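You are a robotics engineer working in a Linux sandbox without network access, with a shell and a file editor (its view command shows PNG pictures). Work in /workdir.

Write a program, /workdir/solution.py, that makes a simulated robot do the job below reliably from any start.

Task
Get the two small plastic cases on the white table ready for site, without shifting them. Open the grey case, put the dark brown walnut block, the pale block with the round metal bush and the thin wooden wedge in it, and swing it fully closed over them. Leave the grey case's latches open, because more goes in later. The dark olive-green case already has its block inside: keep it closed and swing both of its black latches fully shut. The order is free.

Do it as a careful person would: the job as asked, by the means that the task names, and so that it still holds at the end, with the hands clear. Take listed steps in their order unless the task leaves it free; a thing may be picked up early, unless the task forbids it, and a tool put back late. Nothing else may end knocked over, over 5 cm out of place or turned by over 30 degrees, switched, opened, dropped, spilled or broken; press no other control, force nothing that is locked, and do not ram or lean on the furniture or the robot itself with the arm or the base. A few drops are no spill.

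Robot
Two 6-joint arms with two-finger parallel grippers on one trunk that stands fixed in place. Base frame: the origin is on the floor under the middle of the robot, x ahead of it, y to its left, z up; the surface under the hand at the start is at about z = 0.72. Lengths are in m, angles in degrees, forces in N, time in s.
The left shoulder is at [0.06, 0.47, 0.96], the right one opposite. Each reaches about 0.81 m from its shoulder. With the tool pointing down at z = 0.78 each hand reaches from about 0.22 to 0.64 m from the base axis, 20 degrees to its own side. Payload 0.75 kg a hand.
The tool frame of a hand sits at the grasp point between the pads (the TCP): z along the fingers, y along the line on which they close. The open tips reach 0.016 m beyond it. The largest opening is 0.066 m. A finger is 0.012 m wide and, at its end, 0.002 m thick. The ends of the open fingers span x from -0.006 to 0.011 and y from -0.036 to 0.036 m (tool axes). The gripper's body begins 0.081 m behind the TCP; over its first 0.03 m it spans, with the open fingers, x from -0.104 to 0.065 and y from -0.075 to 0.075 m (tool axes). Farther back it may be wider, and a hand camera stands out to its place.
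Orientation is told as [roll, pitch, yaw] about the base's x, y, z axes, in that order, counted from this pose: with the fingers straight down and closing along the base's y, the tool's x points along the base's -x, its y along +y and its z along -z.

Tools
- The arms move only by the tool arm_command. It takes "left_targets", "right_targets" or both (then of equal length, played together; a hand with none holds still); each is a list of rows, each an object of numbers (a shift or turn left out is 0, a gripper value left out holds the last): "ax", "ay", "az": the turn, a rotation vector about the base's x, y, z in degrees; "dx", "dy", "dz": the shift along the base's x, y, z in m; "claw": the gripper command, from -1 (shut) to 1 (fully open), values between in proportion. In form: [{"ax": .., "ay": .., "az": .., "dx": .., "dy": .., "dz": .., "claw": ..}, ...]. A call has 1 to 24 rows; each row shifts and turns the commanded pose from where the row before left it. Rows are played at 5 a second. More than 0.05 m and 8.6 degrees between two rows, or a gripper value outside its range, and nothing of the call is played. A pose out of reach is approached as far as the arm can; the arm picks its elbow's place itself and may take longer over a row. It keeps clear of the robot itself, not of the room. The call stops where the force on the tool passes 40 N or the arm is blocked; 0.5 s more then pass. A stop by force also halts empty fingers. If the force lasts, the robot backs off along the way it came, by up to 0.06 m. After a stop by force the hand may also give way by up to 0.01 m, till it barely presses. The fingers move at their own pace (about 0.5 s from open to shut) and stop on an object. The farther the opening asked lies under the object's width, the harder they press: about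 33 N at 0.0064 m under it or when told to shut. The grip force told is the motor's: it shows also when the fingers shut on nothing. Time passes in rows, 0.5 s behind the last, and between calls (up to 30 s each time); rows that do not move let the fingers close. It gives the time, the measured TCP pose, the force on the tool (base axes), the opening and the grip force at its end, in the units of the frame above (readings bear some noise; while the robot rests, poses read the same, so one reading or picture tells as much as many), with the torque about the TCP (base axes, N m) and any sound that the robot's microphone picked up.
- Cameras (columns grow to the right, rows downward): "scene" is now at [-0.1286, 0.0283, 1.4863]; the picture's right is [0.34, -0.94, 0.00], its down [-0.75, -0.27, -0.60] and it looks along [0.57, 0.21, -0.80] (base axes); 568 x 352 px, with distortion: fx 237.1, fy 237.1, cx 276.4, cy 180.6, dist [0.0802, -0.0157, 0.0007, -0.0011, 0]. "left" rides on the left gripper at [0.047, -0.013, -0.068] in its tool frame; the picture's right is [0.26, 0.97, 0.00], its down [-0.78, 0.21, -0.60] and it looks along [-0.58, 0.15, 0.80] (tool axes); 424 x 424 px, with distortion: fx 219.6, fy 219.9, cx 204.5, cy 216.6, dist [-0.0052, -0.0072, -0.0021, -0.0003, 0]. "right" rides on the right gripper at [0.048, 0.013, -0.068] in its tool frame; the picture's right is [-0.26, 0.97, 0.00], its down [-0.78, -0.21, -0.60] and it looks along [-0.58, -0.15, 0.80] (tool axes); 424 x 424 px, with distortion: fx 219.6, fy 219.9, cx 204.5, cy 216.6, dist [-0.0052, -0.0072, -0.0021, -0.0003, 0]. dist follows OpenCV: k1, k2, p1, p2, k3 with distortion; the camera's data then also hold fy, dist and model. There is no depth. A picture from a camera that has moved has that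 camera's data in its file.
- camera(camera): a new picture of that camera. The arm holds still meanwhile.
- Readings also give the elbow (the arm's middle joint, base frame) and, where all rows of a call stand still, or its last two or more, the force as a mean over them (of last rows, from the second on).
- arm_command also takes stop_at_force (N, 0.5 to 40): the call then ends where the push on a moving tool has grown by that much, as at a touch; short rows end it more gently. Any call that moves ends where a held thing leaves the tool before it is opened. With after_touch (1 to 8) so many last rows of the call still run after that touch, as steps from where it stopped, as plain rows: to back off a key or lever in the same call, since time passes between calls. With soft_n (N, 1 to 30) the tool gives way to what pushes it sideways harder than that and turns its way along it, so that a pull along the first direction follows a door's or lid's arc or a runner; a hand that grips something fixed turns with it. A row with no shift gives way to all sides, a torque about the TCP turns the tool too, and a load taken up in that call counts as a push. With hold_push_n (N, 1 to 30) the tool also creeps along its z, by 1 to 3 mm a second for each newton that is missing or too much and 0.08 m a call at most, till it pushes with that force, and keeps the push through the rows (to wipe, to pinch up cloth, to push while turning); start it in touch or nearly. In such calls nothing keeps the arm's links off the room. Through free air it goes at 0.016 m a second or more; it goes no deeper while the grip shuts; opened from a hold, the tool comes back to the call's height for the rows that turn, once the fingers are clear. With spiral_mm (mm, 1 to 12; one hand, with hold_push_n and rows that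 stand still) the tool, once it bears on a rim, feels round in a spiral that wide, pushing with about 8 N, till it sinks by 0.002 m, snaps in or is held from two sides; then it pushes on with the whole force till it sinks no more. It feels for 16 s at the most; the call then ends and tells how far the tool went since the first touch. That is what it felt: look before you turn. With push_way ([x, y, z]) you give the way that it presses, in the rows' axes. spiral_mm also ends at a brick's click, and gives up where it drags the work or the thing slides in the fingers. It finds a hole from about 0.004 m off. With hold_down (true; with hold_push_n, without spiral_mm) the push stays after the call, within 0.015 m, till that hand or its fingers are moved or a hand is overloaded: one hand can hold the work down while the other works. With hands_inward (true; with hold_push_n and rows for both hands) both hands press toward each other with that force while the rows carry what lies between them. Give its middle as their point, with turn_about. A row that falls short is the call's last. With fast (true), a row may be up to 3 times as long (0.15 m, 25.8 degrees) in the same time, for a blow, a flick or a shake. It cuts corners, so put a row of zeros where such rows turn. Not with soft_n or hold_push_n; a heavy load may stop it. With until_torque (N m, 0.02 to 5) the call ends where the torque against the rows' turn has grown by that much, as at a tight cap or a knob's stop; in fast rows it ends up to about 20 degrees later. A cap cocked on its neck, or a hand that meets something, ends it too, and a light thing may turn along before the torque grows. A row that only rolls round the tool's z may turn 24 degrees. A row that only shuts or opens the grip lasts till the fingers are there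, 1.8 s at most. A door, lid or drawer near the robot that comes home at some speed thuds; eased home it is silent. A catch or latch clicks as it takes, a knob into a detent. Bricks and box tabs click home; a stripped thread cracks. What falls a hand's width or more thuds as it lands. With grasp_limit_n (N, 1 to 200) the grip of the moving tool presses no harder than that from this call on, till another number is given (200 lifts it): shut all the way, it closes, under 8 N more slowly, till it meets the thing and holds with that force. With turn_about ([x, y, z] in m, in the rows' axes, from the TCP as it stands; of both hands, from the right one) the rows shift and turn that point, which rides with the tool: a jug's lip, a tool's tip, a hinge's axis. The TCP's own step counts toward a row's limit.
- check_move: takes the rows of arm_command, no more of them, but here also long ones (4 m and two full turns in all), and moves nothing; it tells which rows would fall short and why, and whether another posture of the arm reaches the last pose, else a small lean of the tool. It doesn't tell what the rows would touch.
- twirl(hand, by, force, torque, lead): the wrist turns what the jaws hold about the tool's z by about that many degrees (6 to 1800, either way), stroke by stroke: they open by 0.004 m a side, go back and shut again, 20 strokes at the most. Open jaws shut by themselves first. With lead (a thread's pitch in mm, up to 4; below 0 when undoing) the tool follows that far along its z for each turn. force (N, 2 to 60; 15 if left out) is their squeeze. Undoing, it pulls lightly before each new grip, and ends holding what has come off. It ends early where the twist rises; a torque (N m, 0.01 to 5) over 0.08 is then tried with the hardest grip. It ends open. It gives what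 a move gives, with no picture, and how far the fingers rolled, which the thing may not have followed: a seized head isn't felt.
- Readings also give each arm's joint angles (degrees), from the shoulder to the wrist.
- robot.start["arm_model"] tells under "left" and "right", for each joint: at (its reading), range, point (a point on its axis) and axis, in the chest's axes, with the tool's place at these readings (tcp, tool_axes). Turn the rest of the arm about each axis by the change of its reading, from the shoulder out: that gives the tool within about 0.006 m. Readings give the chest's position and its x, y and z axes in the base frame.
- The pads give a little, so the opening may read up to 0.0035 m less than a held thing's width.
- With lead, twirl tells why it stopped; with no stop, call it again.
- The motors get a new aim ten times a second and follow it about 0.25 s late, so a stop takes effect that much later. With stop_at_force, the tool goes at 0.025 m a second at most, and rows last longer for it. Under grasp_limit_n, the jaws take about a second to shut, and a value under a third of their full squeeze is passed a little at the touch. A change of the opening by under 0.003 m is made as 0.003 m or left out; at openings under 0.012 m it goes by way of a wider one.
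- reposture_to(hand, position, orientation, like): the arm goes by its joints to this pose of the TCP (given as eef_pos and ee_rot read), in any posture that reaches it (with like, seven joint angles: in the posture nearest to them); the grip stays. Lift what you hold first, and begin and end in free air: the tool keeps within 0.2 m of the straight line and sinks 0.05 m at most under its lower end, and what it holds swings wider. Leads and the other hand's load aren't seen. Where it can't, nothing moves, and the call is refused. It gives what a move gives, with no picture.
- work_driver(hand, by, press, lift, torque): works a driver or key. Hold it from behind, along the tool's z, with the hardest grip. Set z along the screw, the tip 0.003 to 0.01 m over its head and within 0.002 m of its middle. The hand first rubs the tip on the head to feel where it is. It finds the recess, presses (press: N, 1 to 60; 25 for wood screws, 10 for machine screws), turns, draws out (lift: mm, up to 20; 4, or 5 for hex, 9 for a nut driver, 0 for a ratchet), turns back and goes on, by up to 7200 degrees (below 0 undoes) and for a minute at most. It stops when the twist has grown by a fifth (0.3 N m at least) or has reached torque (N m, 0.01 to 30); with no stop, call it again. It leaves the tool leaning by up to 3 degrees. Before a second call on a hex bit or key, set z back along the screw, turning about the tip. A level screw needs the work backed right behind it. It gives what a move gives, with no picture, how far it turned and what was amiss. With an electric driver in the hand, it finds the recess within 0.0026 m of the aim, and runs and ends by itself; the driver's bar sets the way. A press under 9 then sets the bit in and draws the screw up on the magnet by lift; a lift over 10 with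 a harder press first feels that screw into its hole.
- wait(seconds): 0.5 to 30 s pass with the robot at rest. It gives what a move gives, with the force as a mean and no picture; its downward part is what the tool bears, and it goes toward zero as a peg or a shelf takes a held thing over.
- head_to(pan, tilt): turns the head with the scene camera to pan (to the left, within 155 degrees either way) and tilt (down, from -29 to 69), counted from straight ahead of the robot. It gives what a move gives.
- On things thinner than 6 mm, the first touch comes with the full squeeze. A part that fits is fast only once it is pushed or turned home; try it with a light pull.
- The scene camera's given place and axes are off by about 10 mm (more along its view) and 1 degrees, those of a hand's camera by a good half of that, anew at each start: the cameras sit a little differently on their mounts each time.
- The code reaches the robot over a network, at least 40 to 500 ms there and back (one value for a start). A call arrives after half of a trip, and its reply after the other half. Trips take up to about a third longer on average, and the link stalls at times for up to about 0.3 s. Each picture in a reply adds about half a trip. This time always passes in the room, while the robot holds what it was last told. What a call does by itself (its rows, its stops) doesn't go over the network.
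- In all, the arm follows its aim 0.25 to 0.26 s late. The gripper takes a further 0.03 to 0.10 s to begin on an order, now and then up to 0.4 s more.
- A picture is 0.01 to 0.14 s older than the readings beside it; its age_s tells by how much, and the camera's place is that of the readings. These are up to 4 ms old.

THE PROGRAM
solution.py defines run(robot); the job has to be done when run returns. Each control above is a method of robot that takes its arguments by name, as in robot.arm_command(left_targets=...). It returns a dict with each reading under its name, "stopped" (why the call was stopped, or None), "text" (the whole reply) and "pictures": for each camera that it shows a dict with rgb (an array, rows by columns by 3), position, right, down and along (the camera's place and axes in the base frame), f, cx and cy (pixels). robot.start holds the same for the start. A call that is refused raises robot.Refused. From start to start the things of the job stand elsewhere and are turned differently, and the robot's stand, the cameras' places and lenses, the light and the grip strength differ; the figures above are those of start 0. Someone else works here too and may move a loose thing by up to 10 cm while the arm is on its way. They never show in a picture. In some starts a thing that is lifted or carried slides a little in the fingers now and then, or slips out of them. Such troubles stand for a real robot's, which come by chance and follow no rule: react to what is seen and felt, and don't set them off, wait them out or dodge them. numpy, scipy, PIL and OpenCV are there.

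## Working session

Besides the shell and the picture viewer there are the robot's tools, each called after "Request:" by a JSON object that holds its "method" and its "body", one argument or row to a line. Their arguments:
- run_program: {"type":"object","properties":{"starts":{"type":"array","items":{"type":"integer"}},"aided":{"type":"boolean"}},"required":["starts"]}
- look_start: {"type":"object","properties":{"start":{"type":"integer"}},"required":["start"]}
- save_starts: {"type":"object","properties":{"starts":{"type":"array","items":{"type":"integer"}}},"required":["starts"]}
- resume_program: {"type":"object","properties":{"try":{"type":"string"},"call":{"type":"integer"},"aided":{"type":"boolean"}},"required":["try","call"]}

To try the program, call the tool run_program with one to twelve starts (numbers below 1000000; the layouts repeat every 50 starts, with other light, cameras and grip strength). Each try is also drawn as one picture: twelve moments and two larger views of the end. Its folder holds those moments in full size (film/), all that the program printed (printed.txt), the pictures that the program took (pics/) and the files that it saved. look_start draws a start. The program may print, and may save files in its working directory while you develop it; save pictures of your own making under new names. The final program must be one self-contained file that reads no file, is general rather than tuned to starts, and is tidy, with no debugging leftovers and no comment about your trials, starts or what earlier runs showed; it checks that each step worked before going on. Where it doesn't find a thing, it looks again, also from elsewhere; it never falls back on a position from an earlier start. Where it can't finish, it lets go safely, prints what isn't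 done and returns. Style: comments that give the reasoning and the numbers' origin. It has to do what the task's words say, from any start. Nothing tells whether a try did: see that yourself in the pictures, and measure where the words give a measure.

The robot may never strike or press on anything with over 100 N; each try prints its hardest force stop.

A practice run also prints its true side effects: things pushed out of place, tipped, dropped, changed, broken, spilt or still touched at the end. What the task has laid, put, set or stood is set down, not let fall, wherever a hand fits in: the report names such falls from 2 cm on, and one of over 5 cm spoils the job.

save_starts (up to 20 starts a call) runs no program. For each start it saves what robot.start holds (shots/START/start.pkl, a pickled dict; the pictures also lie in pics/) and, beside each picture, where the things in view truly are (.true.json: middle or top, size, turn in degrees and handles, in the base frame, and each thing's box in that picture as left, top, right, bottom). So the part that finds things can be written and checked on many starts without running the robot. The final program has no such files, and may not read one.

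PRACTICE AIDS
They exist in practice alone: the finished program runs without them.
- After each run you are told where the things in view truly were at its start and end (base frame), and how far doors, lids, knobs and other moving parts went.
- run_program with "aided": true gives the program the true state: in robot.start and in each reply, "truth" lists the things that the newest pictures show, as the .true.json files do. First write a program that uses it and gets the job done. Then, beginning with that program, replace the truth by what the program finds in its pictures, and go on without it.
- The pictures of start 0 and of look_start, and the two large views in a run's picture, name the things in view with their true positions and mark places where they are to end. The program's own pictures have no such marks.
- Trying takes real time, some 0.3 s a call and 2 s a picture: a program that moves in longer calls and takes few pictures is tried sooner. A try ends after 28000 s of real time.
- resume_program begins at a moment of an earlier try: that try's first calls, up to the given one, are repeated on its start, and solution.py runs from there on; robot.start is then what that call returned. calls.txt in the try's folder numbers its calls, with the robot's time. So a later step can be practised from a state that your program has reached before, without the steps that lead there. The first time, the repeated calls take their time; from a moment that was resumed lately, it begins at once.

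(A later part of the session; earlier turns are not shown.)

Request:
{"method": "run_program", "body": {
  "starts": [31,32,33,34,35,36,37,38,39],
  "aided": true
}}

```text
start 31: the program ran to its end; ended at 371 s after 207 calls; force stops 0; side effects: none; picture: runs/038_start31/film.png
truly, at the start (base frame, m): rough walnut block middle [0.476, 0.45, 0.74], turned -86.0 degrees; bushed block middle [0.375, 0.428, 0.74], turned -85.0 degrees; left latch middle [0.424, 0.03, 0.804], turned to 70.0 degrees (shut 0.0, open 70.0); right latch middle [0.424, -0.111, 0.804], turned to 70.0 degrees (shut 0.0, open 70.0); oak wedge middle [0.35, 0.14, 0.729], turned 90.0 degrees; left latch middle [0.413, 0.324, 0.765], turned to 70.0 degrees (shut 0.0, open 70.0); hinge jig case lid middle [0.598, -0.04, 0.854], turned to -0.0 degrees (shut 0.0, open 105.0); pull jig case lid middle [0.587, 0.255, 0.815], turned to -0.0 degrees (shut 0.0, open 105.0); brass bush middle [0.375, 0.428, 0.765], slid to 0.0 (shut 0.0, open 0.016); right latch middle [0.414, 0.183, 0.765], turned to 70.0 degrees (shut 0.0, open 70.0); nut driver middle [0.385, 0.629, 0.853], turned 90.0 degrees; hinge jig case middle [0.579, -0.04, 0.776], turned -90.0 degrees; pull jig case middle [0.569, 0.255, 0.757], turned -90.0 degrees; shop rag middle [0.518, 0.201, 0.721], its own corners [[0.664, 0.09, 0.721], [0.622, 0.345, 0.721], [0.382, 0.31, 0.721], [0.423, 0.054, 0.721]], 100% lying open
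truly, at the end (base frame, m): left latch middle [0.451, 0.03, 0.825], turned to 0.1 degrees (shut 0.0, open 70.0); right latch middle [0.451, -0.111, 0.824], turned to 0.0 degrees (shut 0.0, open 70.0); left latch middle [0.415, 0.324, 0.765], turned to 70.0 degrees (shut 0.0, open 70.0); nut driver middle [0.385, 0.629, 0.853], turned 90.0 degrees; right latch middle [0.414, 0.183, 0.765], turned to 70.0 degrees (shut 0.0, open 70.0); pull jig case lid middle [0.588, 0.253, 0.815], turned to -0.0 degrees (shut 0.0, open 105.0); shop rag middle [0.518, 0.201, 0.721], its own corners [[0.664, 0.09, 0.721], [0.622, 0.345, 0.721], [0.382, 0.31, 0.721], [0.423, 0.054, 0.721]], 100% lying open; pull jig case middle [0.569, 0.253, 0.757], turned -90.0 degrees; hinge jig case lid middle [0.598, -0.04, 0.854], turned to -0.0 degrees (shut 0.0, open 105.0)
truly, parts that move: left latch turns from 0 (shut) to 70 (open) degrees: 70 at the start, 0.1 to 70 on the way, 0.1 at the end; right latch turns from 0 (shut) to 70 (open) degrees: 70 at the start, 0 to 70 on the way, 0 at the end; left latch turns from 0 (shut) to 70 (open) degrees: 70 at the start, 70 to 70 on the way, 70 at the end; hinge jig case lid turns from 0 (shut) to 105 (open) degrees: -0 at the start, -0 to -0 on the way, -0 at the end; pull jig case lid turns from 0 (shut) to 105 (open) degrees: -0 at the start, -0 to 81.7 on the way, -0 at the end; brass bush slides from 0 (shut) to 16 (open) mm: 0 at the start, 0 to 0 on the way, 0 at the end; right latch turns from 0 (shut) to 70 (open) degrees: 70 at the start, 70 to 70 on the way, 70 at the end; clamp pad slides from 0 (shut) to 30 (open) mm: 0 at the start, 0 to 0 on the way, 0 at the end
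Done.
cpu 37

start 32: the program ran to its end; ended at 381 s after 202 calls; force stops 0; side effects: none; picture: runs/038_start32/film.png
truly, at the start (base frame, m): rough walnut block middle [0.366, 0.403, 0.74], turned 30.0 degrees; bushed block middle [0.302, 0.196, 0.741], turned -102.0 degrees; left latch middle [0.374, -0.02, 0.804], turned to 70.0 degrees (shut 0.0, open 70.0); right latch middle [0.374, -0.16, 0.804], turned to 70.0 degrees (shut 0.0, open 70.0); oak wedge middle [0.3, 0.09, 0.729], turned 90.0 degrees; right latch middle [0.364, 0.133, 0.765], turned to 70.0 degrees (shut 0.0, open 70.0); hinge jig case lid middle [0.548, -0.09, 0.854], turned to -0.0 degrees (shut 0.0, open 105.0); pull jig case lid middle [0.537, 0.205, 0.815], turned to -0.0 degrees (shut 0.0, open 105.0); brass bush middle [0.301, 0.197, 0.765], slid to 0.0 (shut 0.0, open 0.016); left latch middle [0.363, 0.274, 0.765], turned to 70.0 degrees (shut 0.0, open 70.0); shop rag middle [0.468, 0.151, 0.721], its own corners [[0.613, 0.04, 0.721], [0.572, 0.295, 0.721], [0.332, 0.26, 0.721], [0.373, 0.005, 0.721]], 100% lying open; hinge jig case middle [0.529, -0.09, 0.776], turned -90.0 degrees; pull jig case middle [0.519, 0.205, 0.757], turned -90.0 degrees; nut driver middle [0.335, 0.579, 0.853], turned 90.0 degrees; battery pack middle [0.712, 0.26, 0.758], turned 90.0 degrees
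truly, at the end (base frame, m): left latch middle [0.4, -0.02, 0.825], turned to 0.1 degrees (shut 0.0, open 70.0); right latch middle [0.401, -0.161, 0.824], turned to 0.0 degrees (shut 0.0, open 70.0); nut driver middle [0.335, 0.579, 0.853], turned 90.0 degrees; left latch middle [0.363, 0.273, 0.765], turned to 70.0 degrees (shut 0.0, open 70.0); right latch middle [0.365, 0.132, 0.765], turned to 70.0 degrees (shut 0.0, open 70.0); pull jig case lid middle [0.537, 0.205, 0.815], turned to -0.0 degrees (shut 0.0, open 105.0); hinge jig case lid middle [0.548, -0.091, 0.854], turned to -0.0 degrees (shut 0.0, open 105.0); pull jig case middle [0.519, 0.205, 0.757], turned -89.0 degrees; shop rag middle [0.468, 0.151, 0.721], its own corners [[0.613, 0.04, 0.721], [0.572, 0.295, 0.721], [0.332, 0.26, 0.721], [0.373, 0.004, 0.721]], 100% lying open; tool tote middle [0.398, 0.712, 0.888], turned 90.0 degrees; hinge jig case middle [0.529, -0.09, 0.776], turned -90.0 degrees; screwdriver middle [0.42, 0.713, 0.74], turned 90.0 degrees
truly, parts that move: left latch turns from 0 (shut) to 70 (open) degrees: 70 at the start, 12.4 to 70 on the way, 12.4 at the end; right latch turns from 0 (shut) to 70 (open) degrees: 70 at the start, 0.1 to 70 on the way, 0.1 at the end; right latch turns from 0 (shut) to 70 (open) degrees: 70 at the start, 70 to 70 on the way, 70 at the end; hinge jig case lid turns from 0 (shut) to 105 (open) degrees: -0 at the start, -0 to -0 on the way, -0 at the end; pull jig case lid turns from 0 (shut) to 105 (open) degrees: -0 at the start, -0 to 81.6 on the way, -0 at the end; brass bush slides from 0 (shut) to 16 (open) mm: 0 at the start, 0 to 0 on the way, 0 at the end; left latch turns from 0 (shut) to 70 (open) degrees: 70 at the start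, 70 to 70 on the way, 70 at the end; left latch turns from 0 (shut) to 70 (open) degrees: 0.1 at the start, 0.1 to 0.1 on the way, 0.1 at the end
Done.
cpu 38

start 33: the program ran to its end; ended at 342 s after 208 calls; force stops 0; side effects: none; picture: runs/038_start33/film.png
truly, at the start (base frame, m): rough walnut block middle [0.36, 0.358, 0.74], turned 77.0 degrees; bushed block middle [0.356, 0.185, 0.741], turned -83.0 degrees; left latch middle [0.424, -0.07, 0.804], turned to 70.0 degrees (shut 0.0, open 70.0); right latch middle [0.424, -0.21, 0.804], turned to 70.0 degrees (shut 0.0, open 70.0); oak wedge middle [0.35, 0.04, 0.729], turned 90.0 degrees; brass bush middle [0.355, 0.185, 0.765], slid to 0.0 (shut 0.0, open 0.016); right latch middle [0.414, 0.084, 0.765], turned to 70.0 degrees (shut 0.0, open 70.0); left latch middle [0.414, 0.224, 0.765], turned to 70.0 degrees (shut 0.0, open 70.0); pull jig case lid middle [0.587, 0.155, 0.815], turned to -0.0 degrees (shut 0.0, open 105.0); shop rag middle [0.518, 0.101, 0.721], its own corners [[0.664, -0.01, 0.721], [0.622, 0.245, 0.721], [0.382, 0.21, 0.721], [0.423, -0.045, 0.721]], 100% lying open; hinge jig case lid middle [0.598, -0.14, 0.854], turned to -0.0 degrees (shut 0.0, open 105.0); pull jig case middle [0.569, 0.155, 0.757], turned -90.0 degrees; hinge jig case middle [0.579, -0.14, 0.776], turned -90.0 degrees; nut driver middle [0.385, 0.529, 0.853], turned 90.0 degrees
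truly, at the end (base frame, m): left latch middle [0.451, -0.07, 0.825], turned to 0.1 degrees (shut 0.0, open 70.0); right latch middle [0.451, -0.211, 0.824], turned to 0.0 degrees (shut 0.0, open 70.0); nut driver middle [0.385, 0.529, 0.853], turned 90.0 degrees; left latch middle [0.413, 0.223, 0.765], turned to 70.0 degrees (shut 0.0, open 70.0); hinge jig case lid middle [0.598, -0.14, 0.854], turned to -0.0 degrees (shut 0.0, open 105.0); tool tote middle [0.448, 0.662, 0.888], turned 90.0 degrees; right latch middle [0.414, 0.082, 0.765], turned to 70.0 degrees (shut 0.0, open 70.0); pull jig case lid middle [0.587, 0.154, 0.815], turned to -0.0 degrees (shut 0.0, open 105.0); screwdriver middle [0.502, 0.663, 0.74], turned 90.0 degrees; hinge jig case middle [0.58, -0.14, 0.776], turned -90.0 degrees; pull jig case middle [0.569, 0.154, 0.757], turned -89.0 degrees
truly, parts that move: left latch turns from 0 (shut) to 70 (open) degrees: 70 at the start, 0.1 to 70 on the way, 0.1 at the end; right latch turns from 0 (shut) to 70 (open) degrees: 70 at the start, 0 to 70 on the way, 0 at the end; brass bush slides from 0 (shut) to 16 (open) mm: 0 at the start, 0 to 0 on the way, 0 at the end; right latch turns from 0 (shut) to 70 (open) degrees: 70 at the start, 70 to 70 on the way, 70 at the end; left latch turns from 0 (shut) to 70 (open) degrees: 70 at the start, 70 to 70 on the way, 70 at the end; pull jig case lid turns from 0 (shut) to 105 (open) degrees: -0 at the start, -0 to 82.1 on the way, -0 at the end; hinge jig case lid turns from 0 (shut) to 105 (open) degrees: -0 at the start, -0 to -0 on the way, -0 at the end; right latch turns from 0 (shut) to 70 (open) degrees: 70 at the start, 70 to 70 on the way, 70 at the end
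Done.
cpu 39

start 34: the program ran to its end; ended at 377 s after 213 calls; force stops 0; side effects: none; picture: runs/038_start34/film.png
truly, at the start (base frame, m): rough walnut block middle [0.381, 0.39, 0.74], turned 153.0 degrees; bushed block middle [0.303, 0.269, 0.741], turned -174.0 degrees; left latch middle [0.374, -0.02, 0.804], turned to 70.0 degrees (shut 0.0, open 70.0); right latch middle [0.374, -0.161, 0.804], turned to 70.0 degrees (shut 0.0, open 70.0); oak wedge middle [0.298, 0.019, 0.729], turned -113.0 degrees; hinge jig case lid middle [0.548, -0.09, 0.854], turned to -0.0 degrees (shut 0.0, open 105.0); pull jig case lid middle [0.538, 0.205, 0.815], turned to -0.0 degrees (shut 0.0, open 105.0); left latch middle [0.364, 0.274, 0.765], turned to 69.9 degrees (shut 0.0, open 70.0); right latch middle [0.365, 0.133, 0.765], turned to 70.0 degrees (shut 0.0, open 70.0); brass bush middle [0.302, 0.269, 0.765], slid to 0.0 (shut 0.0, open 0.016); hinge jig case middle [0.529, -0.09, 0.776], turned -90.0 degrees; pull jig case middle [0.519, 0.205, 0.757], turned -90.0 degrees; shop rag middle [0.468, 0.151, 0.721], its own corners [[0.613, 0.04, 0.721], [0.572, 0.295, 0.721], [0.332, 0.26, 0.721], [0.373, 0.004, 0.721]], 100% lying open; nut driver middle [0.335, 0.579, 0.853], turned 90.0 degrees; battery pack middle [0.712, 0.26, 0.758], turned 90.0 degrees
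truly, at the end (base frame, m): left latch middle [0.401, -0.02, 0.825], turned to 0.1 degrees (shut 0.0, open 70.0); right latch middle [0.401, -0.161, 0.824], turned to 0.0 degrees (shut 0.0, open 70.0); nut driver middle [0.335, 0.579, 0.853], turned 90.0 degrees; left latch middle [0.363, 0.272, 0.765], turned to 70.0 degrees (shut 0.0, open 70.0); right latch middle [0.365, 0.131, 0.765], turned to 70.0 degrees (shut 0.0, open 70.0); pull jig case lid middle [0.538, 0.204, 0.815], turned to -0.0 degrees (shut 0.0, open 105.0); hinge jig case lid middle [0.548, -0.091, 0.854], turned to -0.0 degrees (shut 0.0, open 105.0); pull jig case middle [0.519, 0.204, 0.757], turned -89.0 degrees; shop rag middle [0.468, 0.151, 0.721], its own corners [[0.613, 0.04, 0.721], [0.572, 0.295, 0.721], [0.332, 0.26, 0.721], [0.373, 0.004, 0.721]], 100% lying open; tool tote middle [0.399, 0.711, 0.888], turned 90.0 degrees; hinge jig case middle [0.529, -0.09, 0.776], turned -90.0 degrees; screwdriver middle [0.421, 0.712, 0.74], turned 90.0 degrees; screwdriver middle [0.453, 0.712, 0.74], turned 90.0 degrees
truly, parts that move: left latch turns from 0 (shut) to 70 (open) degrees: 70 at the start, 0.1 to 70 on the way, 0.1 at the end; right latch turns from 0 (shut) to 70 (open) degrees: 70 at the start, 0 to 70 on the way, 0 at the end; hinge jig case lid turns from 0 (shut) to 105 (open) degrees: -0 at the start, -0 to -0 on the way, -0 at the end; pull jig case lid turns from 0 (shut) to 105 (open) degrees: -0 at the start, -0 to 81.3 on the way, -0 at the end; left latch turns from 0 (shut) to 70 (open) degrees: 69.9 at the start, 69.9 to 69.9 on the way, 69.9 at the end; right latch turns from 0 (shut) to 70 (open) degrees: 70 at the start, 70 to 70 on the way, 70 at the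 end; brass bush slides from 0 (shut) to 16 (open) mm: 0 at the start, 0 to 0 on the way, 0 at the end; right latch turns from 0 (shut) to 70 (open) degrees: 70 at the start, 70 to 70 on the way, 70 at the end
Done.
cpu 37

start 35: the program ran to its end; ended at 357 s after 205 calls; force stops 0; side effects: none; picture: runs/038_start35/film.png
truly, at the start (base frame, m): rough walnut block middle [0.389, 0.372, 0.74], turned -2.0 degrees; bushed block middle [0.305, 0.25, 0.741], turned 90.0 degrees; left latch middle [0.374, -0.02, 0.804], turned to 70.0 degrees (shut 0.0, open 70.0); right latch middle [0.374, -0.161, 0.804], turned to 70.0 degrees (shut 0.0, open 70.0); oak wedge middle [0.302, 0.043, 0.729], turned -88.0 degrees; hinge jig case lid middle [0.548, -0.09, 0.854], turned to -0.0 degrees (shut 0.0, open 105.0); brass bush middle [0.304, 0.25, 0.765], slid to 0.0 (shut 0.0, open 0.016); right latch middle [0.365, 0.133, 0.765], turned to 70.0 degrees (shut 0.0, open 70.0); left latch middle [0.364, 0.274, 0.765], turned to 70.0 degrees (shut 0.0, open 70.0); pull jig case lid middle [0.537, 0.205, 0.815], turned to -0.0 degrees (shut 0.0, open 105.0); hinge jig case middle [0.529, -0.09, 0.776], turned -90.0 degrees; shop rag middle [0.468, 0.151, 0.721], its own corners [[0.614, 0.04, 0.721], [0.572, 0.295, 0.721], [0.332, 0.26, 0.721], [0.373, 0.004, 0.721]], 100% lying open; pull jig case middle [0.519, 0.205, 0.757], turned -90.0 degrees; nut driver middle [0.335, 0.579, 0.853], turned 90.0 degrees
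truly, at the end (base frame, m): left latch middle [0.401, -0.02, 0.825], turned to 0.1 degrees (shut 0.0, open 70.0); right latch middle [0.401, -0.161, 0.824], turned to 0.0 degrees (shut 0.0, open 70.0); nut driver middle [0.335, 0.579, 0.853], turned 90.0 degrees; left latch middle [0.363, 0.273, 0.765], turned to 70.0 degrees (shut 0.0, open 70.0); pull jig case lid middle [0.537, 0.204, 0.815], turned to -0.0 degrees (shut 0.0, open 105.0); right latch middle [0.365, 0.133, 0.765], turned to 70.0 degrees (shut 0.0, open 70.0); hinge jig case lid middle [0.548, -0.09, 0.854], turned to -0.0 degrees (shut 0.0, open 105.0); pull jig case middle [0.519, 0.204, 0.757], turned -89.0 degrees; shop rag middle [0.468, 0.151, 0.721], its own corners [[0.614, 0.04, 0.721], [0.572, 0.295, 0.721], [0.332, 0.26, 0.721], [0.373, 0.004, 0.721]], 100% lying open; tool tote middle [0.399, 0.711, 0.888], turned 90.0 degrees; hinge jig case middle [0.529, -0.09, 0.776], turned -90.0 degrees; screwdriver middle [0.453, 0.712, 0.74], turned 90.0 degrees; plywood strip middle [0.583, 0.593, 0.765], turned 95.0 degrees
truly, parts that move: left latch turns from 0 (shut) to 70 (open) degrees: 70 at the start, 0.1 to 70 on the way, 0.1 at the end; right latch turns from 0 (shut) to 70 (open) degrees: 70 at the start, 0 to 70 on the way, 0 at the end; hinge jig case lid turns from 0 (shut) to 105 (open) degrees: -0 at the start, -0 to -0 on the way, -0 at the end; brass bush slides from 0 (shut) to 16 (open) mm: 0 at the start, 0 to 0 on the way, 0 at the end; right latch turns from 0 (shut) to 70 (open) degrees: 70 at the start, 70 to 70 on the way, 70 at the end; left latch turns from 0 (shut) to 70 (open) degrees: 70 at the start, 70 to 70 on the way, 70 at the end; pull jig case lid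 turns from 0 (shut) to 105 (open) degrees: -0 at the start, -0 to 82 on the way, -0 at the end; right latch turns from 0 (shut) to 70 (open) degrees: 70 at the start, 70 to 70 on the way, 70 at the end
Done.
cpu 42

start 36: the program ran to its end; ended at 356 s after 203 calls; force stops 0; side effects: none; picture: runs/038_start36/film.png
truly, at the start (base frame, m): rough walnut block middle [0.305, 0.425, 0.74], turned 3.0 degrees; bushed block middle [0.305, 0.3, 0.741], turned 90.0 degrees; left latch middle [0.374, 0.03, 0.804], turned to 70.0 degrees (shut 0.0, open 70.0); right latch middle [0.374, -0.111, 0.804], turned to 70.0 degrees (shut 0.0, open 70.0); oak wedge middle [0.3, 0.14, 0.729], turned 90.0 degrees; hinge jig case lid middle [0.548, -0.04, 0.854], turned to -0.0 degrees (shut 0.0, open 105.0); right latch middle [0.365, 0.183, 0.765], turned to 70.0 degrees (shut 0.0, open 70.0); brass bush middle [0.304, 0.3, 0.765], slid to 0.0 (shut 0.0, open 0.016); left latch middle [0.364, 0.324, 0.765], turned to 70.0 degrees (shut 0.0, open 70.0); pull jig case lid middle [0.537, 0.255, 0.815], turned to -0.0 degrees (shut 0.0, open 105.0); hinge jig case middle [0.529, -0.04, 0.776], turned -90.0 degrees; shop rag middle [0.468, 0.201, 0.721], its own corners [[0.614, 0.09, 0.721], [0.572, 0.345, 0.721], [0.332, 0.31, 0.721], [0.373, 0.054, 0.721]], 100% lying open; pull jig case middle [0.519, 0.255, 0.757], turned -90.0 degrees; nut driver middle [0.335, 0.629, 0.853], turned 90.0 degrees
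truly, at the end (base frame, m): left latch middle [0.401, 0.03, 0.825], turned to 0.1 degrees (shut 0.0, open 70.0); right latch middle [0.401, -0.111, 0.824], turned to 0.0 degrees (shut 0.0, open 70.0); left latch middle [0.363, 0.322, 0.765], turned to 70.0 degrees (shut 0.0, open 70.0); nut driver middle [0.335, 0.629, 0.853], turned 90.0 degrees; right latch middle [0.365, 0.181, 0.765], turned to 70.0 degrees (shut 0.0, open 70.0); pull jig case lid middle [0.537, 0.254, 0.815], turned to -0.0 degrees (shut 0.0, open 105.0); pull jig case middle [0.519, 0.254, 0.757], turned -89.0 degrees; shop rag middle [0.468, 0.201, 0.721], its own corners [[0.614, 0.09, 0.721], [0.572, 0.345, 0.721], [0.332, 0.31, 0.721], [0.373, 0.054, 0.721]], 100% lying open; hinge jig case lid middle [0.548, -0.041, 0.854], turned to -0.0 degrees (shut 0.0, open 105.0)
truly, parts that move: left latch turns from 0 (shut) to 70 (open) degrees: 70 at the start, 0.1 to 70 on the way, 0.1 at the end; right latch turns from 0 (shut) to 70 (open) degrees: 70 at the start, 0 to 70 on the way, 0 at the end; hinge jig case lid turns from 0 (shut) to 105 (open) degrees: -0 at the start, -0 to -0 on the way, -0 at the end; right latch turns from 0 (shut) to 70 (open) degrees: 70 at the start, 70 to 70 on the way, 70 at the end; brass bush slides from 0 (shut) to 16 (open) mm: 0 at the start, 0 to 0 on the way, 0 at the end; left latch turns from 0 (shut) to 70 (open) degrees: 70 at the start, 70 to 70 on the way, 70 at the end; pull jig case lid turns from 0 (shut) to 105 (open) degrees: -0 at the start, -0 to 82.3 on the way, -0 at the end; right latch turns from 0 (shut) to 70 (open) degrees: 60.9 at the start, 60.9 to 60.9 on the way, 60.9 at the end
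Done.
cpu 35

start 37: the program ran to its end; ended at 341 s after 204 calls; force stops 0; side effects: none; picture: runs/038_start37/film.png
truly, at the start (base frame, m): rough walnut block middle [0.373, 0.386, 0.74], turned -172.0 degrees; bushed block middle [0.305, 0.25, 0.741], turned 90.0 degrees; left latch middle [0.374, -0.02, 0.804], turned to 70.0 degrees (shut 0.0, open 70.0); right latch middle [0.374, -0.16, 0.804], turned to 70.0 degrees (shut 0.0, open 70.0); oak wedge middle [0.303, 0.035, 0.729], turned 81.0 degrees; pull jig case lid middle [0.537, 0.205, 0.815], turned to -0.0 degrees (shut 0.0, open 105.0); left latch middle [0.363, 0.274, 0.765], turned to 70.0 degrees (shut 0.0, open 70.0); hinge jig case lid middle [0.548, -0.09, 0.854], turned to -0.0 degrees (shut 0.0, open 105.0); brass bush middle [0.304, 0.25, 0.765], slid to 0.0 (shut 0.0, open 0.016); right latch middle [0.364, 0.133, 0.765], turned to 70.0 degrees (shut 0.0, open 70.0); pull jig case middle [0.519, 0.205, 0.757], turned -90.0 degrees; shop rag middle [0.468, 0.151, 0.721], its own corners [[0.613, 0.04, 0.721], [0.572, 0.295, 0.721], [0.332, 0.26, 0.721], [0.373, 0.005, 0.721]], 100% lying open; hinge jig case middle [0.529, -0.09, 0.776], turned -90.0 degrees; nut driver middle [0.335, 0.579, 0.853], turned 90.0 degrees; battery pack middle [0.712, 0.26, 0.758], turned 90.0 degrees
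truly, at the end (base frame, m): left latch middle [0.398, -0.02, 0.825], turned to 0.0 degrees (shut 0.0, open 70.0); right latch middle [0.399, -0.16, 0.824], turned to 0.0 degrees (shut 0.0, open 70.0); nut driver middle [0.335, 0.579, 0.853], turned 90.0 degrees; left latch middle [0.363, 0.273, 0.765], turned to 70.0 degrees (shut 0.0, open 70.0); right latch middle [0.365, 0.132, 0.765], turned to 70.0 degrees (shut 0.0, open 70.0); pull jig case lid middle [0.537, 0.205, 0.815], turned to -0.0 degrees (shut 0.0, open 105.0); hinge jig case lid middle [0.546, -0.09, 0.854], turned to -0.0 degrees (shut 0.0, open 105.0); pull jig case middle [0.519, 0.204, 0.757], turned -89.0 degrees; shop rag middle [0.468, 0.151, 0.721], its own corners [[0.614, 0.04, 0.721], [0.572, 0.295, 0.721], [0.332, 0.26, 0.721], [0.373, 0.005, 0.721]], 100% lying open; tool tote middle [0.398, 0.712, 0.888], turned 90.0 degrees; hinge jig case middle [0.527, -0.089, 0.776], turned -90.0 degrees; screwdriver middle [0.42, 0.713, 0.74], turned 90.0 degrees; screwdriver middle [0.452, 0.713, 0.74], turned 90.0 degrees
truly, parts that move: left latch turns from 0 (shut) to 70 (open) degrees: 70 at the start, 16.5 to 70 on the way, 16.5 at the end; right latch turns from 0 (shut) to 70 (open) degrees: 70 at the start, 0.1 to 70 on the way, 0.1 at the end; pull jig case lid turns from 0 (shut) to 105 (open) degrees: -0 at the start, -0 to 81.8 on the way, -0 at the end; left latch turns from 0 (shut) to 70 (open) degrees: 70 at the start, 70 to 70 on the way, 70 at the end; hinge jig case lid turns from 0 (shut) to 105 (open) degrees: -0 at the start, -0 to -0 on the way, -0 at the end; brass bush slides from 0 (shut) to 16 (open) mm: 0 at the start, 0 to 0 on the way, 0 at the end; right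 latch turns from 0 (shut) to 70 (open) degrees: 70 at the start, 70 to 70 on the way, 70 at the end; right latch turns from 0 (shut) to 70 (open) degrees: 25.2 at the start, 0.1 to 25.2 on the way, 0.1 at the end
Done.
cpu 38

start 38: the program ran to its end; ended at 345 s after 204 calls; force stops 0; side effects: none; picture: runs/038_start38/film.png
truly, at the start (base frame, m): rough walnut block middle [0.419, 0.455, 0.74], turned 116.0 degrees; bushed block middle [0.303, 0.255, 0.741], turned 115.0 degrees; left latch middle [0.374, 0.03, 0.804], turned to 70.0 degrees (shut 0.0, open 70.0); right latch middle [0.374, -0.11, 0.804], turned to 70.0 degrees (shut 0.0, open 70.0); oak wedge middle [0.31, 0.001, 0.729], turned 64.0 degrees; pull jig case lid middle [0.537, 0.255, 0.815], turned to -0.0 degrees (shut 0.0, open 105.0); left latch middle [0.363, 0.324, 0.765], turned to 70.0 degrees (shut 0.0, open 70.0); hinge jig case lid middle [0.548, -0.04, 0.854], turned to -0.0 degrees (shut 0.0, open 105.0); brass bush middle [0.302, 0.255, 0.765], slid to 0.0 (shut 0.0, open 0.016); right latch middle [0.364, 0.183, 0.765], turned to 70.0 degrees (shut 0.0, open 70.0); pull jig case middle [0.519, 0.255, 0.757], turned -90.0 degrees; nut driver middle [0.335, 0.629, 0.853], turned 90.0 degrees; shop rag middle [0.468, 0.201, 0.721], its own corners [[0.613, 0.09, 0.721], [0.572, 0.345, 0.721], [0.332, 0.31, 0.721], [0.373, 0.055, 0.721]], 100% lying open; hinge jig case middle [0.529, -0.04, 0.776], turned -90.0 degrees; battery pack middle [0.712, 0.31, 0.758], turned 90.0 degrees; plywood strip middle [0.583, 0.644, 0.765], turned 95.0 degrees
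truly, at the end (base frame, m): left latch middle [0.398, 0.03, 0.825], turned to 0.0 degrees (shut 0.0, open 70.0); right latch middle [0.398, -0.11, 0.824], turned to 0.0 degrees (shut 0.0, open 70.0); left latch middle [0.365, 0.321, 0.765], turned to 70.0 degrees (shut 0.0, open 70.0); nut driver middle [0.335, 0.629, 0.853], turned 90.0 degrees; right latch middle [0.366, 0.18, 0.765], turned to 70.0 degrees (shut 0.0, open 70.0); pull jig case lid middle [0.539, 0.251, 0.815], turned to -0.0 degrees (shut 0.0, open 105.0); pull jig case middle [0.52, 0.251, 0.757], turned -90.0 degrees; shop rag middle [0.468, 0.201, 0.721], its own corners [[0.613, 0.09, 0.721], [0.572, 0.345, 0.721], [0.332, 0.31, 0.721], [0.373, 0.054, 0.721]], 100% lying open; hinge jig case lid middle [0.545, -0.04, 0.854], turned to -0.0 degrees (shut 0.0, open 105.0)
truly, parts that move: left latch turns from 0 (shut) to 70 (open) degrees: 70 at the start, 11.5 to 70 on the way, 11.5 at the end; right latch turns from 0 (shut) to 70 (open) degrees: 70 at the start, -0 to 70 on the way, 0 at the end; pull jig case lid turns from 0 (shut) to 105 (open) degrees: -0 at the start, -0 to 81.3 on the way, -0 at the end; left latch turns from 0 (shut) to 70 (open) degrees: 70 at the start, 70 to 70 on the way, 70 at the end; hinge jig case lid turns from 0 (shut) to 105 (open) degrees: -0 at the start, -0 to -0 on the way, -0 at the end; brass bush slides from 0 (shut) to 16 (open) mm: 0 at the start, 0 to 0 on the way, 0 at the end; right latch turns from 0 (shut) to 70 (open) degrees: 70 at the start, 70 to 70 on the way, 70 at the end; right latch turns from 0 (shut) to 70 (open) degrees: 23.1 at the start, 23.1 to 23.1 on the way, 23.1 at the end
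Done.
cpu 34

start 39: the program ran to its end; ended at 364 s after 207 calls; force stops 0; side effects: none; picture: runs/038_start39/film.png
truly, at the start (base frame, m): rough walnut block middle [0.33, 0.454, 0.74], turned 128.0 degrees; bushed block middle [0.305, 0.3, 0.741], turned 90.0 degrees; left latch middle [0.374, 0.03, 0.804], turned to 70.0 degrees (shut 0.0, open 70.0); right latch middle [0.374, -0.111, 0.804], turned to 70.0 degrees (shut 0.0, open 70.0); oak wedge middle [0.3, 0.14, 0.729], turned 90.0 degrees; hinge jig case lid middle [0.548, -0.04, 0.854], turned to -0.0 degrees (shut 0.0, open 105.0); left latch middle [0.364, 0.324, 0.765], turned to 70.0 degrees (shut 0.0, open 70.0); brass bush middle [0.304, 0.3, 0.765], slid to 0.0 (shut 0.0, open 0.016); pull jig case lid middle [0.537, 0.255, 0.815], turned to -0.0 degrees (shut 0.0, open 105.0); right latch middle [0.365, 0.183, 0.765], turned to 70.0 degrees (shut 0.0, open 70.0); hinge jig case middle [0.529, -0.04, 0.776], turned -90.0 degrees; pull jig case middle [0.519, 0.255, 0.757], turned -90.0 degrees; shop rag middle [0.468, 0.201, 0.721], its own corners [[0.614, 0.09, 0.721], [0.572, 0.345, 0.721], [0.332, 0.31, 0.721], [0.373, 0.054, 0.721]], 100% lying open; nut driver middle [0.335, 0.629, 0.853], turned 90.0 degrees; battery pack middle [0.712, 0.31, 0.758], turned 90.0 degrees
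truly, at the end (base frame, m): left latch middle [0.401, 0.03, 0.825], turned to 0.1 degrees (shut 0.0, open 70.0); right latch middle [0.401, -0.111, 0.824], turned to 0.0 degrees (shut 0.0, open 70.0); left latch middle [0.363, 0.326, 0.765], turned to 70.0 degrees (shut 0.0, open 70.0); nut driver middle [0.335, 0.629, 0.853], turned 90.0 degrees; right latch middle [0.363, 0.185, 0.765], turned to 70.0 degrees (shut 0.0, open 70.0); pull jig case lid middle [0.536, 0.255, 0.815], turned to -0.0 degrees (shut 0.0, open 105.0); pull jig case middle [0.518, 0.255, 0.757], turned -90.0 degrees; shop rag middle [0.468, 0.201, 0.721], its own corners [[0.614, 0.09, 0.721], [0.572, 0.345, 0.721], [0.332, 0.31, 0.721], [0.373, 0.054, 0.721]], 100% lying open; hinge jig case lid middle [0.548, -0.04, 0.854], turned to -0.0 degrees (shut 0.0, open 105.0)
truly, parts that move: left latch turns from 0 (shut) to 70 (open) degrees: 70 at the start, 0.1 to 70 on the way, 0.1 at the end; right latch turns from 0 (shut) to 70 (open) degrees: 70 at the start, 0 to 70 on the way, 0 at the end; hinge jig case lid turns from 0 (shut) to 105 (open) degrees: -0 at the start, -0 to -0 on the way, -0 at the end; left latch turns from 0 (shut) to 70 (open) degrees: 70 at the start, 70 to 70 on the way, 70 at the end; brass bush slides from 0 (shut) to 16 (open) mm: 0 at the start, 0 to 0 on the way, 0 at the end; pull jig case lid turns from 0 (shut) to 105 (open) degrees: -0 at the start, -0 to 81.4 on the way, -0 at the end; right latch turns from 0 (shut) to 70 (open) degrees: 70 at the start, 70 to 70 on the way, 70 at the end; right latch turns from 0 (shut) to 70 (open) degrees: 70 at the start, 70 to 70 on the way, 70 at the end
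Done.
cpu 40
```

```bash
cd /workdir && python3 dev/digest.py 038 2>&1 | head -150; cat dev/spy.py | head -100
```

```text
== 038_start31
   cal 0.94 0.63 0.63 w0.73 e3 b0.45 e3 w0.54 e2 rf 2/0.56 L10 rf 2/0.56 L10 rf 2/0.58 lid 82.2/0.48 
   c99 wedge c0 r21 s0 n0.49 e4 n0.51 e4 h0.51 e4 h0.58 e5 s0.64 e4 
   c124 bushed c0 r20 s0 n0.39 e3 n0.37 e3 h0.34 e3 h0.40 e2 SLID[1.2, 0.5, 0.4, 4.4] s0.49 e2 
   c150 walnut c0 r21 s0 n0.70 e4 n0.70 e4 feel[5.0, -1.3, 2.8] h0.46 e10 SLID[11.1, 1.8, -5.0, -1.3] h0.43 e12 feel[2.4, -1.2, 7.4] s0.55 e5 lid 81.4/0.55 pinch 0.0178 18:2 18:2 18:3 18:3 lid 0.1/0.55
== 038_start32
   cal 0.92 0.67 0.65 w0.73 e9 b0.45 e10 w0.51 e11 rf 3/0.54 L10 rf 2/0.57 L10 rf 2/0.56 lid 82.2/0.51 
   c95 wedge c0 r21 s0 n0.46 e11 n0.51 e11 h0.53 e11 h0.58 e10 s0.62 e10 
   c121 bushed c0 r9 s0 n0.37 e10 n0.32 e10 h0.31 e10 h0.32 e9 SLID[-0.4, 0.7, -4.2, 1.3] s0.49 e10 
   c143 walnut c1 r18 s0 n0.68 e9 n0.69 e9 h0.63 e10 h0.57 e9 s0.55 e10 lid 81.5/0.51 pinch 0.0178 18:3 18:3 18:3 18:4 lid 0.1/0.56
== 038_start33
   cal 0.93 0.62 0.65 w0.73 e3 b0.46 e2 w0.56 e2 rf 3/0.55 L14 rf 2/0.55 L10 rf 1/0.56 lid 81.9/0.56 
   c93 wedge c0 r21 s0 n0.50 e3 n0.56 e3 h0.56 e4 h0.66 e4 feel[1.6, -1.6, 4.8] s0.68 e3 
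   c121 bushed c4 r21 s8 n0.45 e3 n0.38 e3 h0.41 e4 h0.43 e4 s0.55 e3 
   c147 walnut c1 r21 s0 n0.72 e3 n0.69 e3 h0.61 e4 h0.53 e5 feel[-4.2, 3.0, -4.8] s0.58 e4 lid 81.8/0.57 pinch 0.0179 19:4 18:4 18:5 18:5 lid -0.0/0.60
== 038_start34
   cal 0.95 0.66 0.63 w0.73 e7 b0.44 e7 w0.52 e7 rf 4/0.53 L14 rf 1/0.54 L10 rf 3/0.57 lid 82.0/0.51 
   c96 wedge c0 r15 s0 n0.42 e7 n0.44 e8 h0.60 e7 h0.57 e7 feel[1.7, -0.6, 4.3] s0.62 e7 
   c126 bushed c0 r14 s16 n0.36 e6 n0.34 e7 h0.29 e7 SLID[0.5, -0.8, 4.1, 0.8] h0.37 e7 s0.51 e6 
   c156 walnut c0 r20 s0 n0.67 e7 n0.68 e7 h0.58 e7 h0.58 e6 s0.60 e7 lid 81.5/0.54 pinch 0.0177 18:3 18:3 18:3 18:4 lid 0.1/0.55
== 038_start35
   cal 0.91 0.66 0.60 w0.68 e3 b0.43 e3 w0.57 e2 rf 3/0.52 L14 rf 3/0.52 L10 rf 5/0.54 lid 82.0/0.53 
   c92 wedge c0 r10 s0 n0.46 e4 n0.45 e4 h0.56 e4 h0.58 e3 s0.62 e5 
   c117 bushed c4 r10 s8 n0.41 e4 n0.39 e4 h0.41 e4 h0.44 e3 s0.54 e4 
   c144 walnut c1 r8 s0 n0.61 e5 n0.71 e4 h0.60 e5 h0.57 e4 s0.56 e5 lid 82.0/0.57 pinch 0.0175 18:2 18:3 18:3 18:4 lid -0.1/0.54
== 038_start36
   cal 0.90 0.63 0.62 w0.65 e2 b0.42 e2 w0.50 e2 rf 3/0.52 L14 rf 2/0.52 L10 rf 5/0.54 lid 82.4/0.50 
   c91 wedge c0 r12 s0 n0.47 e3 n0.49 e3 h0.51 e3 h0.55 e3 s0.62 e4 
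   c119 bushed c4 r11 s8 n0.36 e4 n0.35 e5 h0.41 e4 h0.36 e3 s0.48 e4 
   c148 walnut c0 r26 s0 n0.61 e3 n0.63 e3 h0.57 e2 h0.54 e4 feel[-5.2, 0.7, -3.1] s0.57 e4 lid 82.0/0.53 pinch 0.0174 17:2 18:2 18:3 19:3 lid 0.1/0.56
== 038_start37
   cal 0.95 0.63 0.67 w0.69 e4 b0.42 e4 w0.49 e3 rf 5/0.55 L10 rf 2/0.55 L10 rf 2/0.53 lid 82.4/0.55 
   c96 wedge c0 r14 s0 n0.45 e3 n0.50 e3 h0.54 e3 h0.61 e4 s0.64 e4 
   c122 bushed c4 r10 s8 n0.35 e4 n0.39 e5 h0.39 e3 h0.39 e4 s0.49 e3 
   c148 walnut c2 r19 s0 n0.70 e4 n0.69 e4 h0.66 e4 h0.59 e5 s0.57 e4 lid 81.8/0.51 pinch 0.0176 18:3 18:3 18:2 19:4 lid -0.0/0.55
== 038_start38
   cal 0.94 0.67 0.59 w0.71 e3 b0.45 e2 w0.48 e1 rf 2/0.53 L7 rf 2/0.52 L10 rf 1/0.55 lid 81.7/0.51 
   c91 wedge c0 r8 s0 n0.47 e1 n0.50 e1 h0.50 e1 h0.58 e4 s0.62 e3 
   c118 bushed c1 r8 s0 n0.38 e1 n0.33 e1 h0.43 e2 h0.40 e3 SLID[0.2, -0.2, 7.4, -0.3] feel[3.8, -1.5, 7.2] s0.49 e3 
   c143 walnut c0 r22 s0 n0.69 e3 n0.66 e2 h0.59 e2 h0.56 e4 feel[4.7, -1.5, 5.5] s0.59 e4 lid 82.2/0.50 pinch 0.0166 17:1 18:1 18:0 19:0 lid 0.0/0.55
== 038_start39
   cal 0.93 0.66 0.64 w0.74 e6 b0.43 e6 w0.55 e5 rf 2/0.54 L10 rf 2/0.56 L10 rf 4/0.54 lid 82.4/0.53 
   c95 wedge c0 r16 s0 n0.46 e5 n0.50 e5 h0.53 e6 h0.59 e7 feel[-2.2, 0.4, -4.4] feel[0.0, 0.2, 4.4] s0.63 e7 
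   c119 bushed c4 r24 s8 n0.39 e6 n0.37 e6 h0.38 e4 h0.39 e6 s0.49 e6 
   c146 walnut c0 r24 s0 n0.71 e6 n0.70 e6 h0.56 e6 h0.54 e7 feel[2.3, 0.2, 4.3] s0.57 e8 lid 82.6/0.50 pinch 0.0192 17:2 17:2 18:3 19:4 lid 0.2/0.53


import pickle, time
np.set_printoptions(suppress=True, linewidth=200)
T0 = time.process_time()
Arm.force = property(lambda self: np.array(self.reply[self.side + "_wrist_force"]))
def fmt(x):
    if isinstance(x, tuple) and len(x) == 2 and getattr(x[1], 'shape', 0) == (3, 3):
        return f"{(x[0]*1000).round(1)} yaw {np.degrees(np.arctan2(x[1][1,0],x[1][0,0])):.1f} tilt {np.degrees(np.arccos(np.clip(x[1][2,2],-1,1))):.1f}"
    return str(x)
def note(*a): print(f"[{SPY.clock:.0f} c{SPY.calls}]", *map(fmt, a), file=open('notes.txt', 'a'))
def brief(T, names):
    T = T['things'] if isinstance(T, dict) else T
    return ' | '.join(f"{t['name'][:5]+t['name'][-4:]} " + (f"{t['now']}" if 'now' in t else f"{(np.array(t['centre'])*1000).round().astype(int)} {t.get('yaw')} {t.get('tilt')}") for t in T if any(n in t['name'] for n in names) and 'inside' not in t['name'])
WATCH = ['pull jig']
def note_truth(arm, target, cam='scene'):
    p, R = arm.pose
    s = f"err {((p-target[0])*1000).round(1)} {np.degrees(turn_between(target[1],R)).round(1)} F {arm.force} gap {arm.gap}"
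    if 'truth' in SPY.start: s += ' ' + brief(SPY.camera(camera=cam)['truth'], WATCH)
    note('   ', s)
def truth_of(piece): return 'TRUE ' + brief(getattr(SPY, 'truth', []), {'wedge': ['oak wedge'], 'bushed block': ['bush'], 'walnut block': ['rough walnut']}[piece.name])
class Spy:
    truth = []
    def __init__(s, robot): s.robot, s.start, s.Refused, s.calls, s.clock, s.log = robot, robot.start, robot.Refused, 0, 0, []
    def __getattr__(s, name):
        def call(**kw):
            o = getattr(s.robot, name)(**kw); s.calls += 1; s.clock = o.get('clock', s.clock)
            if 'truth' in o and name == 'camera': s.truth = o['truth']
            if o.get('stopped'): note('STOPPED', o['stopped'][:150])
            extra = {k: v for k, v in o.items() if k not in s.start and k not in ('heard', 'truth', 'stopped', 'pictures', 'stops so far') and 'joints allow' not in k and 'mean force' not in k}
            odd = [l for l in o['text'].split('\n') if l.split(':')[0] not in o and l]
            if (extra or odd) and name != 'camera': note('EXTRA', extra, odd)
            if o.get('heard'): note('HEARD', o['heard'])
            return o
        return call
VIEWS = []
_init = View.__init__
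def _keep(self, arm, picture):
    _init(self, arm, picture); VIEWS.append((SPY.calls, arm.side, picture, self.q, self.gap))
View.__init__ = _keep
MOVES = []
_move = Arm.move
def _logged(self, *poses, **kw):
    q0, sag = self.q.copy(), self.sag.copy(); r = _move(self, *poses, **kw)
    MOVES.append(dict(call=SPY.calls, side=self.side, q0=q0, q1=self.q.copy(), cmd=self.inverse(*self.command, self.q)[0], want=self.inverse(*poses[-1], self.q + self.offsets)[0] - self.offsets, sag=sag, n=len(poses), err=self.pose[0] - poses[-1][0], F=self.force, T=self.reply[self.side + '_wrist_torque'], gap=self.gap, kw=kw, r=r))
    return r
Arm.move = _logged
def state_of(job):
    return dict(arms={a.side: {k: getattr(a, k) for k in ('offsets', 'mount', 'white', 'clarity', 'sag', 'lead', 'slack', 'command', 'nominal_mount', 'at', 'points', 'axes', 'tcp', 'tool', 'limits')} for a in (job.left, job.right)},
                cases=[(c.state, c.lid, c.latches) for c in (job.grey, job.olive)], pieces=[p.pose for p in job.pieces], clutter=[c.corners for c in job.clutter])
STATES = {}
def mark(job): STATES[SPY.calls] = copy.deepcopy(state_of(job)); note('mark', brief(getattr(SPY, 'truth', []), ['jig case']).replace('lid','l').replace('case','c'))
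def restore(robot, folder, call):
    start, states, _ = pickle.load(open(f'/workdir/runs/{folder}/log.pkl', 'rb')); S = states[call]
    start = pickle.load(open(f'/workdir/shots/{int(folder.split("start")[1])}/start.pkl', 'rb'))
    now = robot.start; robot.start = start; job = Job(robot); robot.start = now
    for a in (job.left, job.right):
        a.clarity = 1.0; a.__dict__.update(S['arms'][a.side])
        if a.side + '_eef_pos' in now: a.take(now)
        else: a.take(robot.wait(seconds=0.5))
    for c, v in zip((job.grey, job.olive), S['cases']): c.state, c.lid, c.latches = v
    for p, v in zip(job.pieces, S['pieces']): p.pose = v
    job.clutter = [Solid(c, 0.01) for c in S['clutter']]; robot.calls = call
    return job
job_run = run
def main(robot): job_run(robot)
def run(robot):
    global SPY
    SPY = Spy(robot)
    try: main(SPY)
    except Exception:
        import traceback; note(traceback.format_exc(limit=-4)); print(traceback.format_exc()[-150:])
    pickle.dump((robot.start, STATES, VIEWS), open('log.pkl', 'wb')); pickle.dump(MOVES, open('moves.pkl', 'wb')); print('cpu', round(time.process_time() - T0))
```

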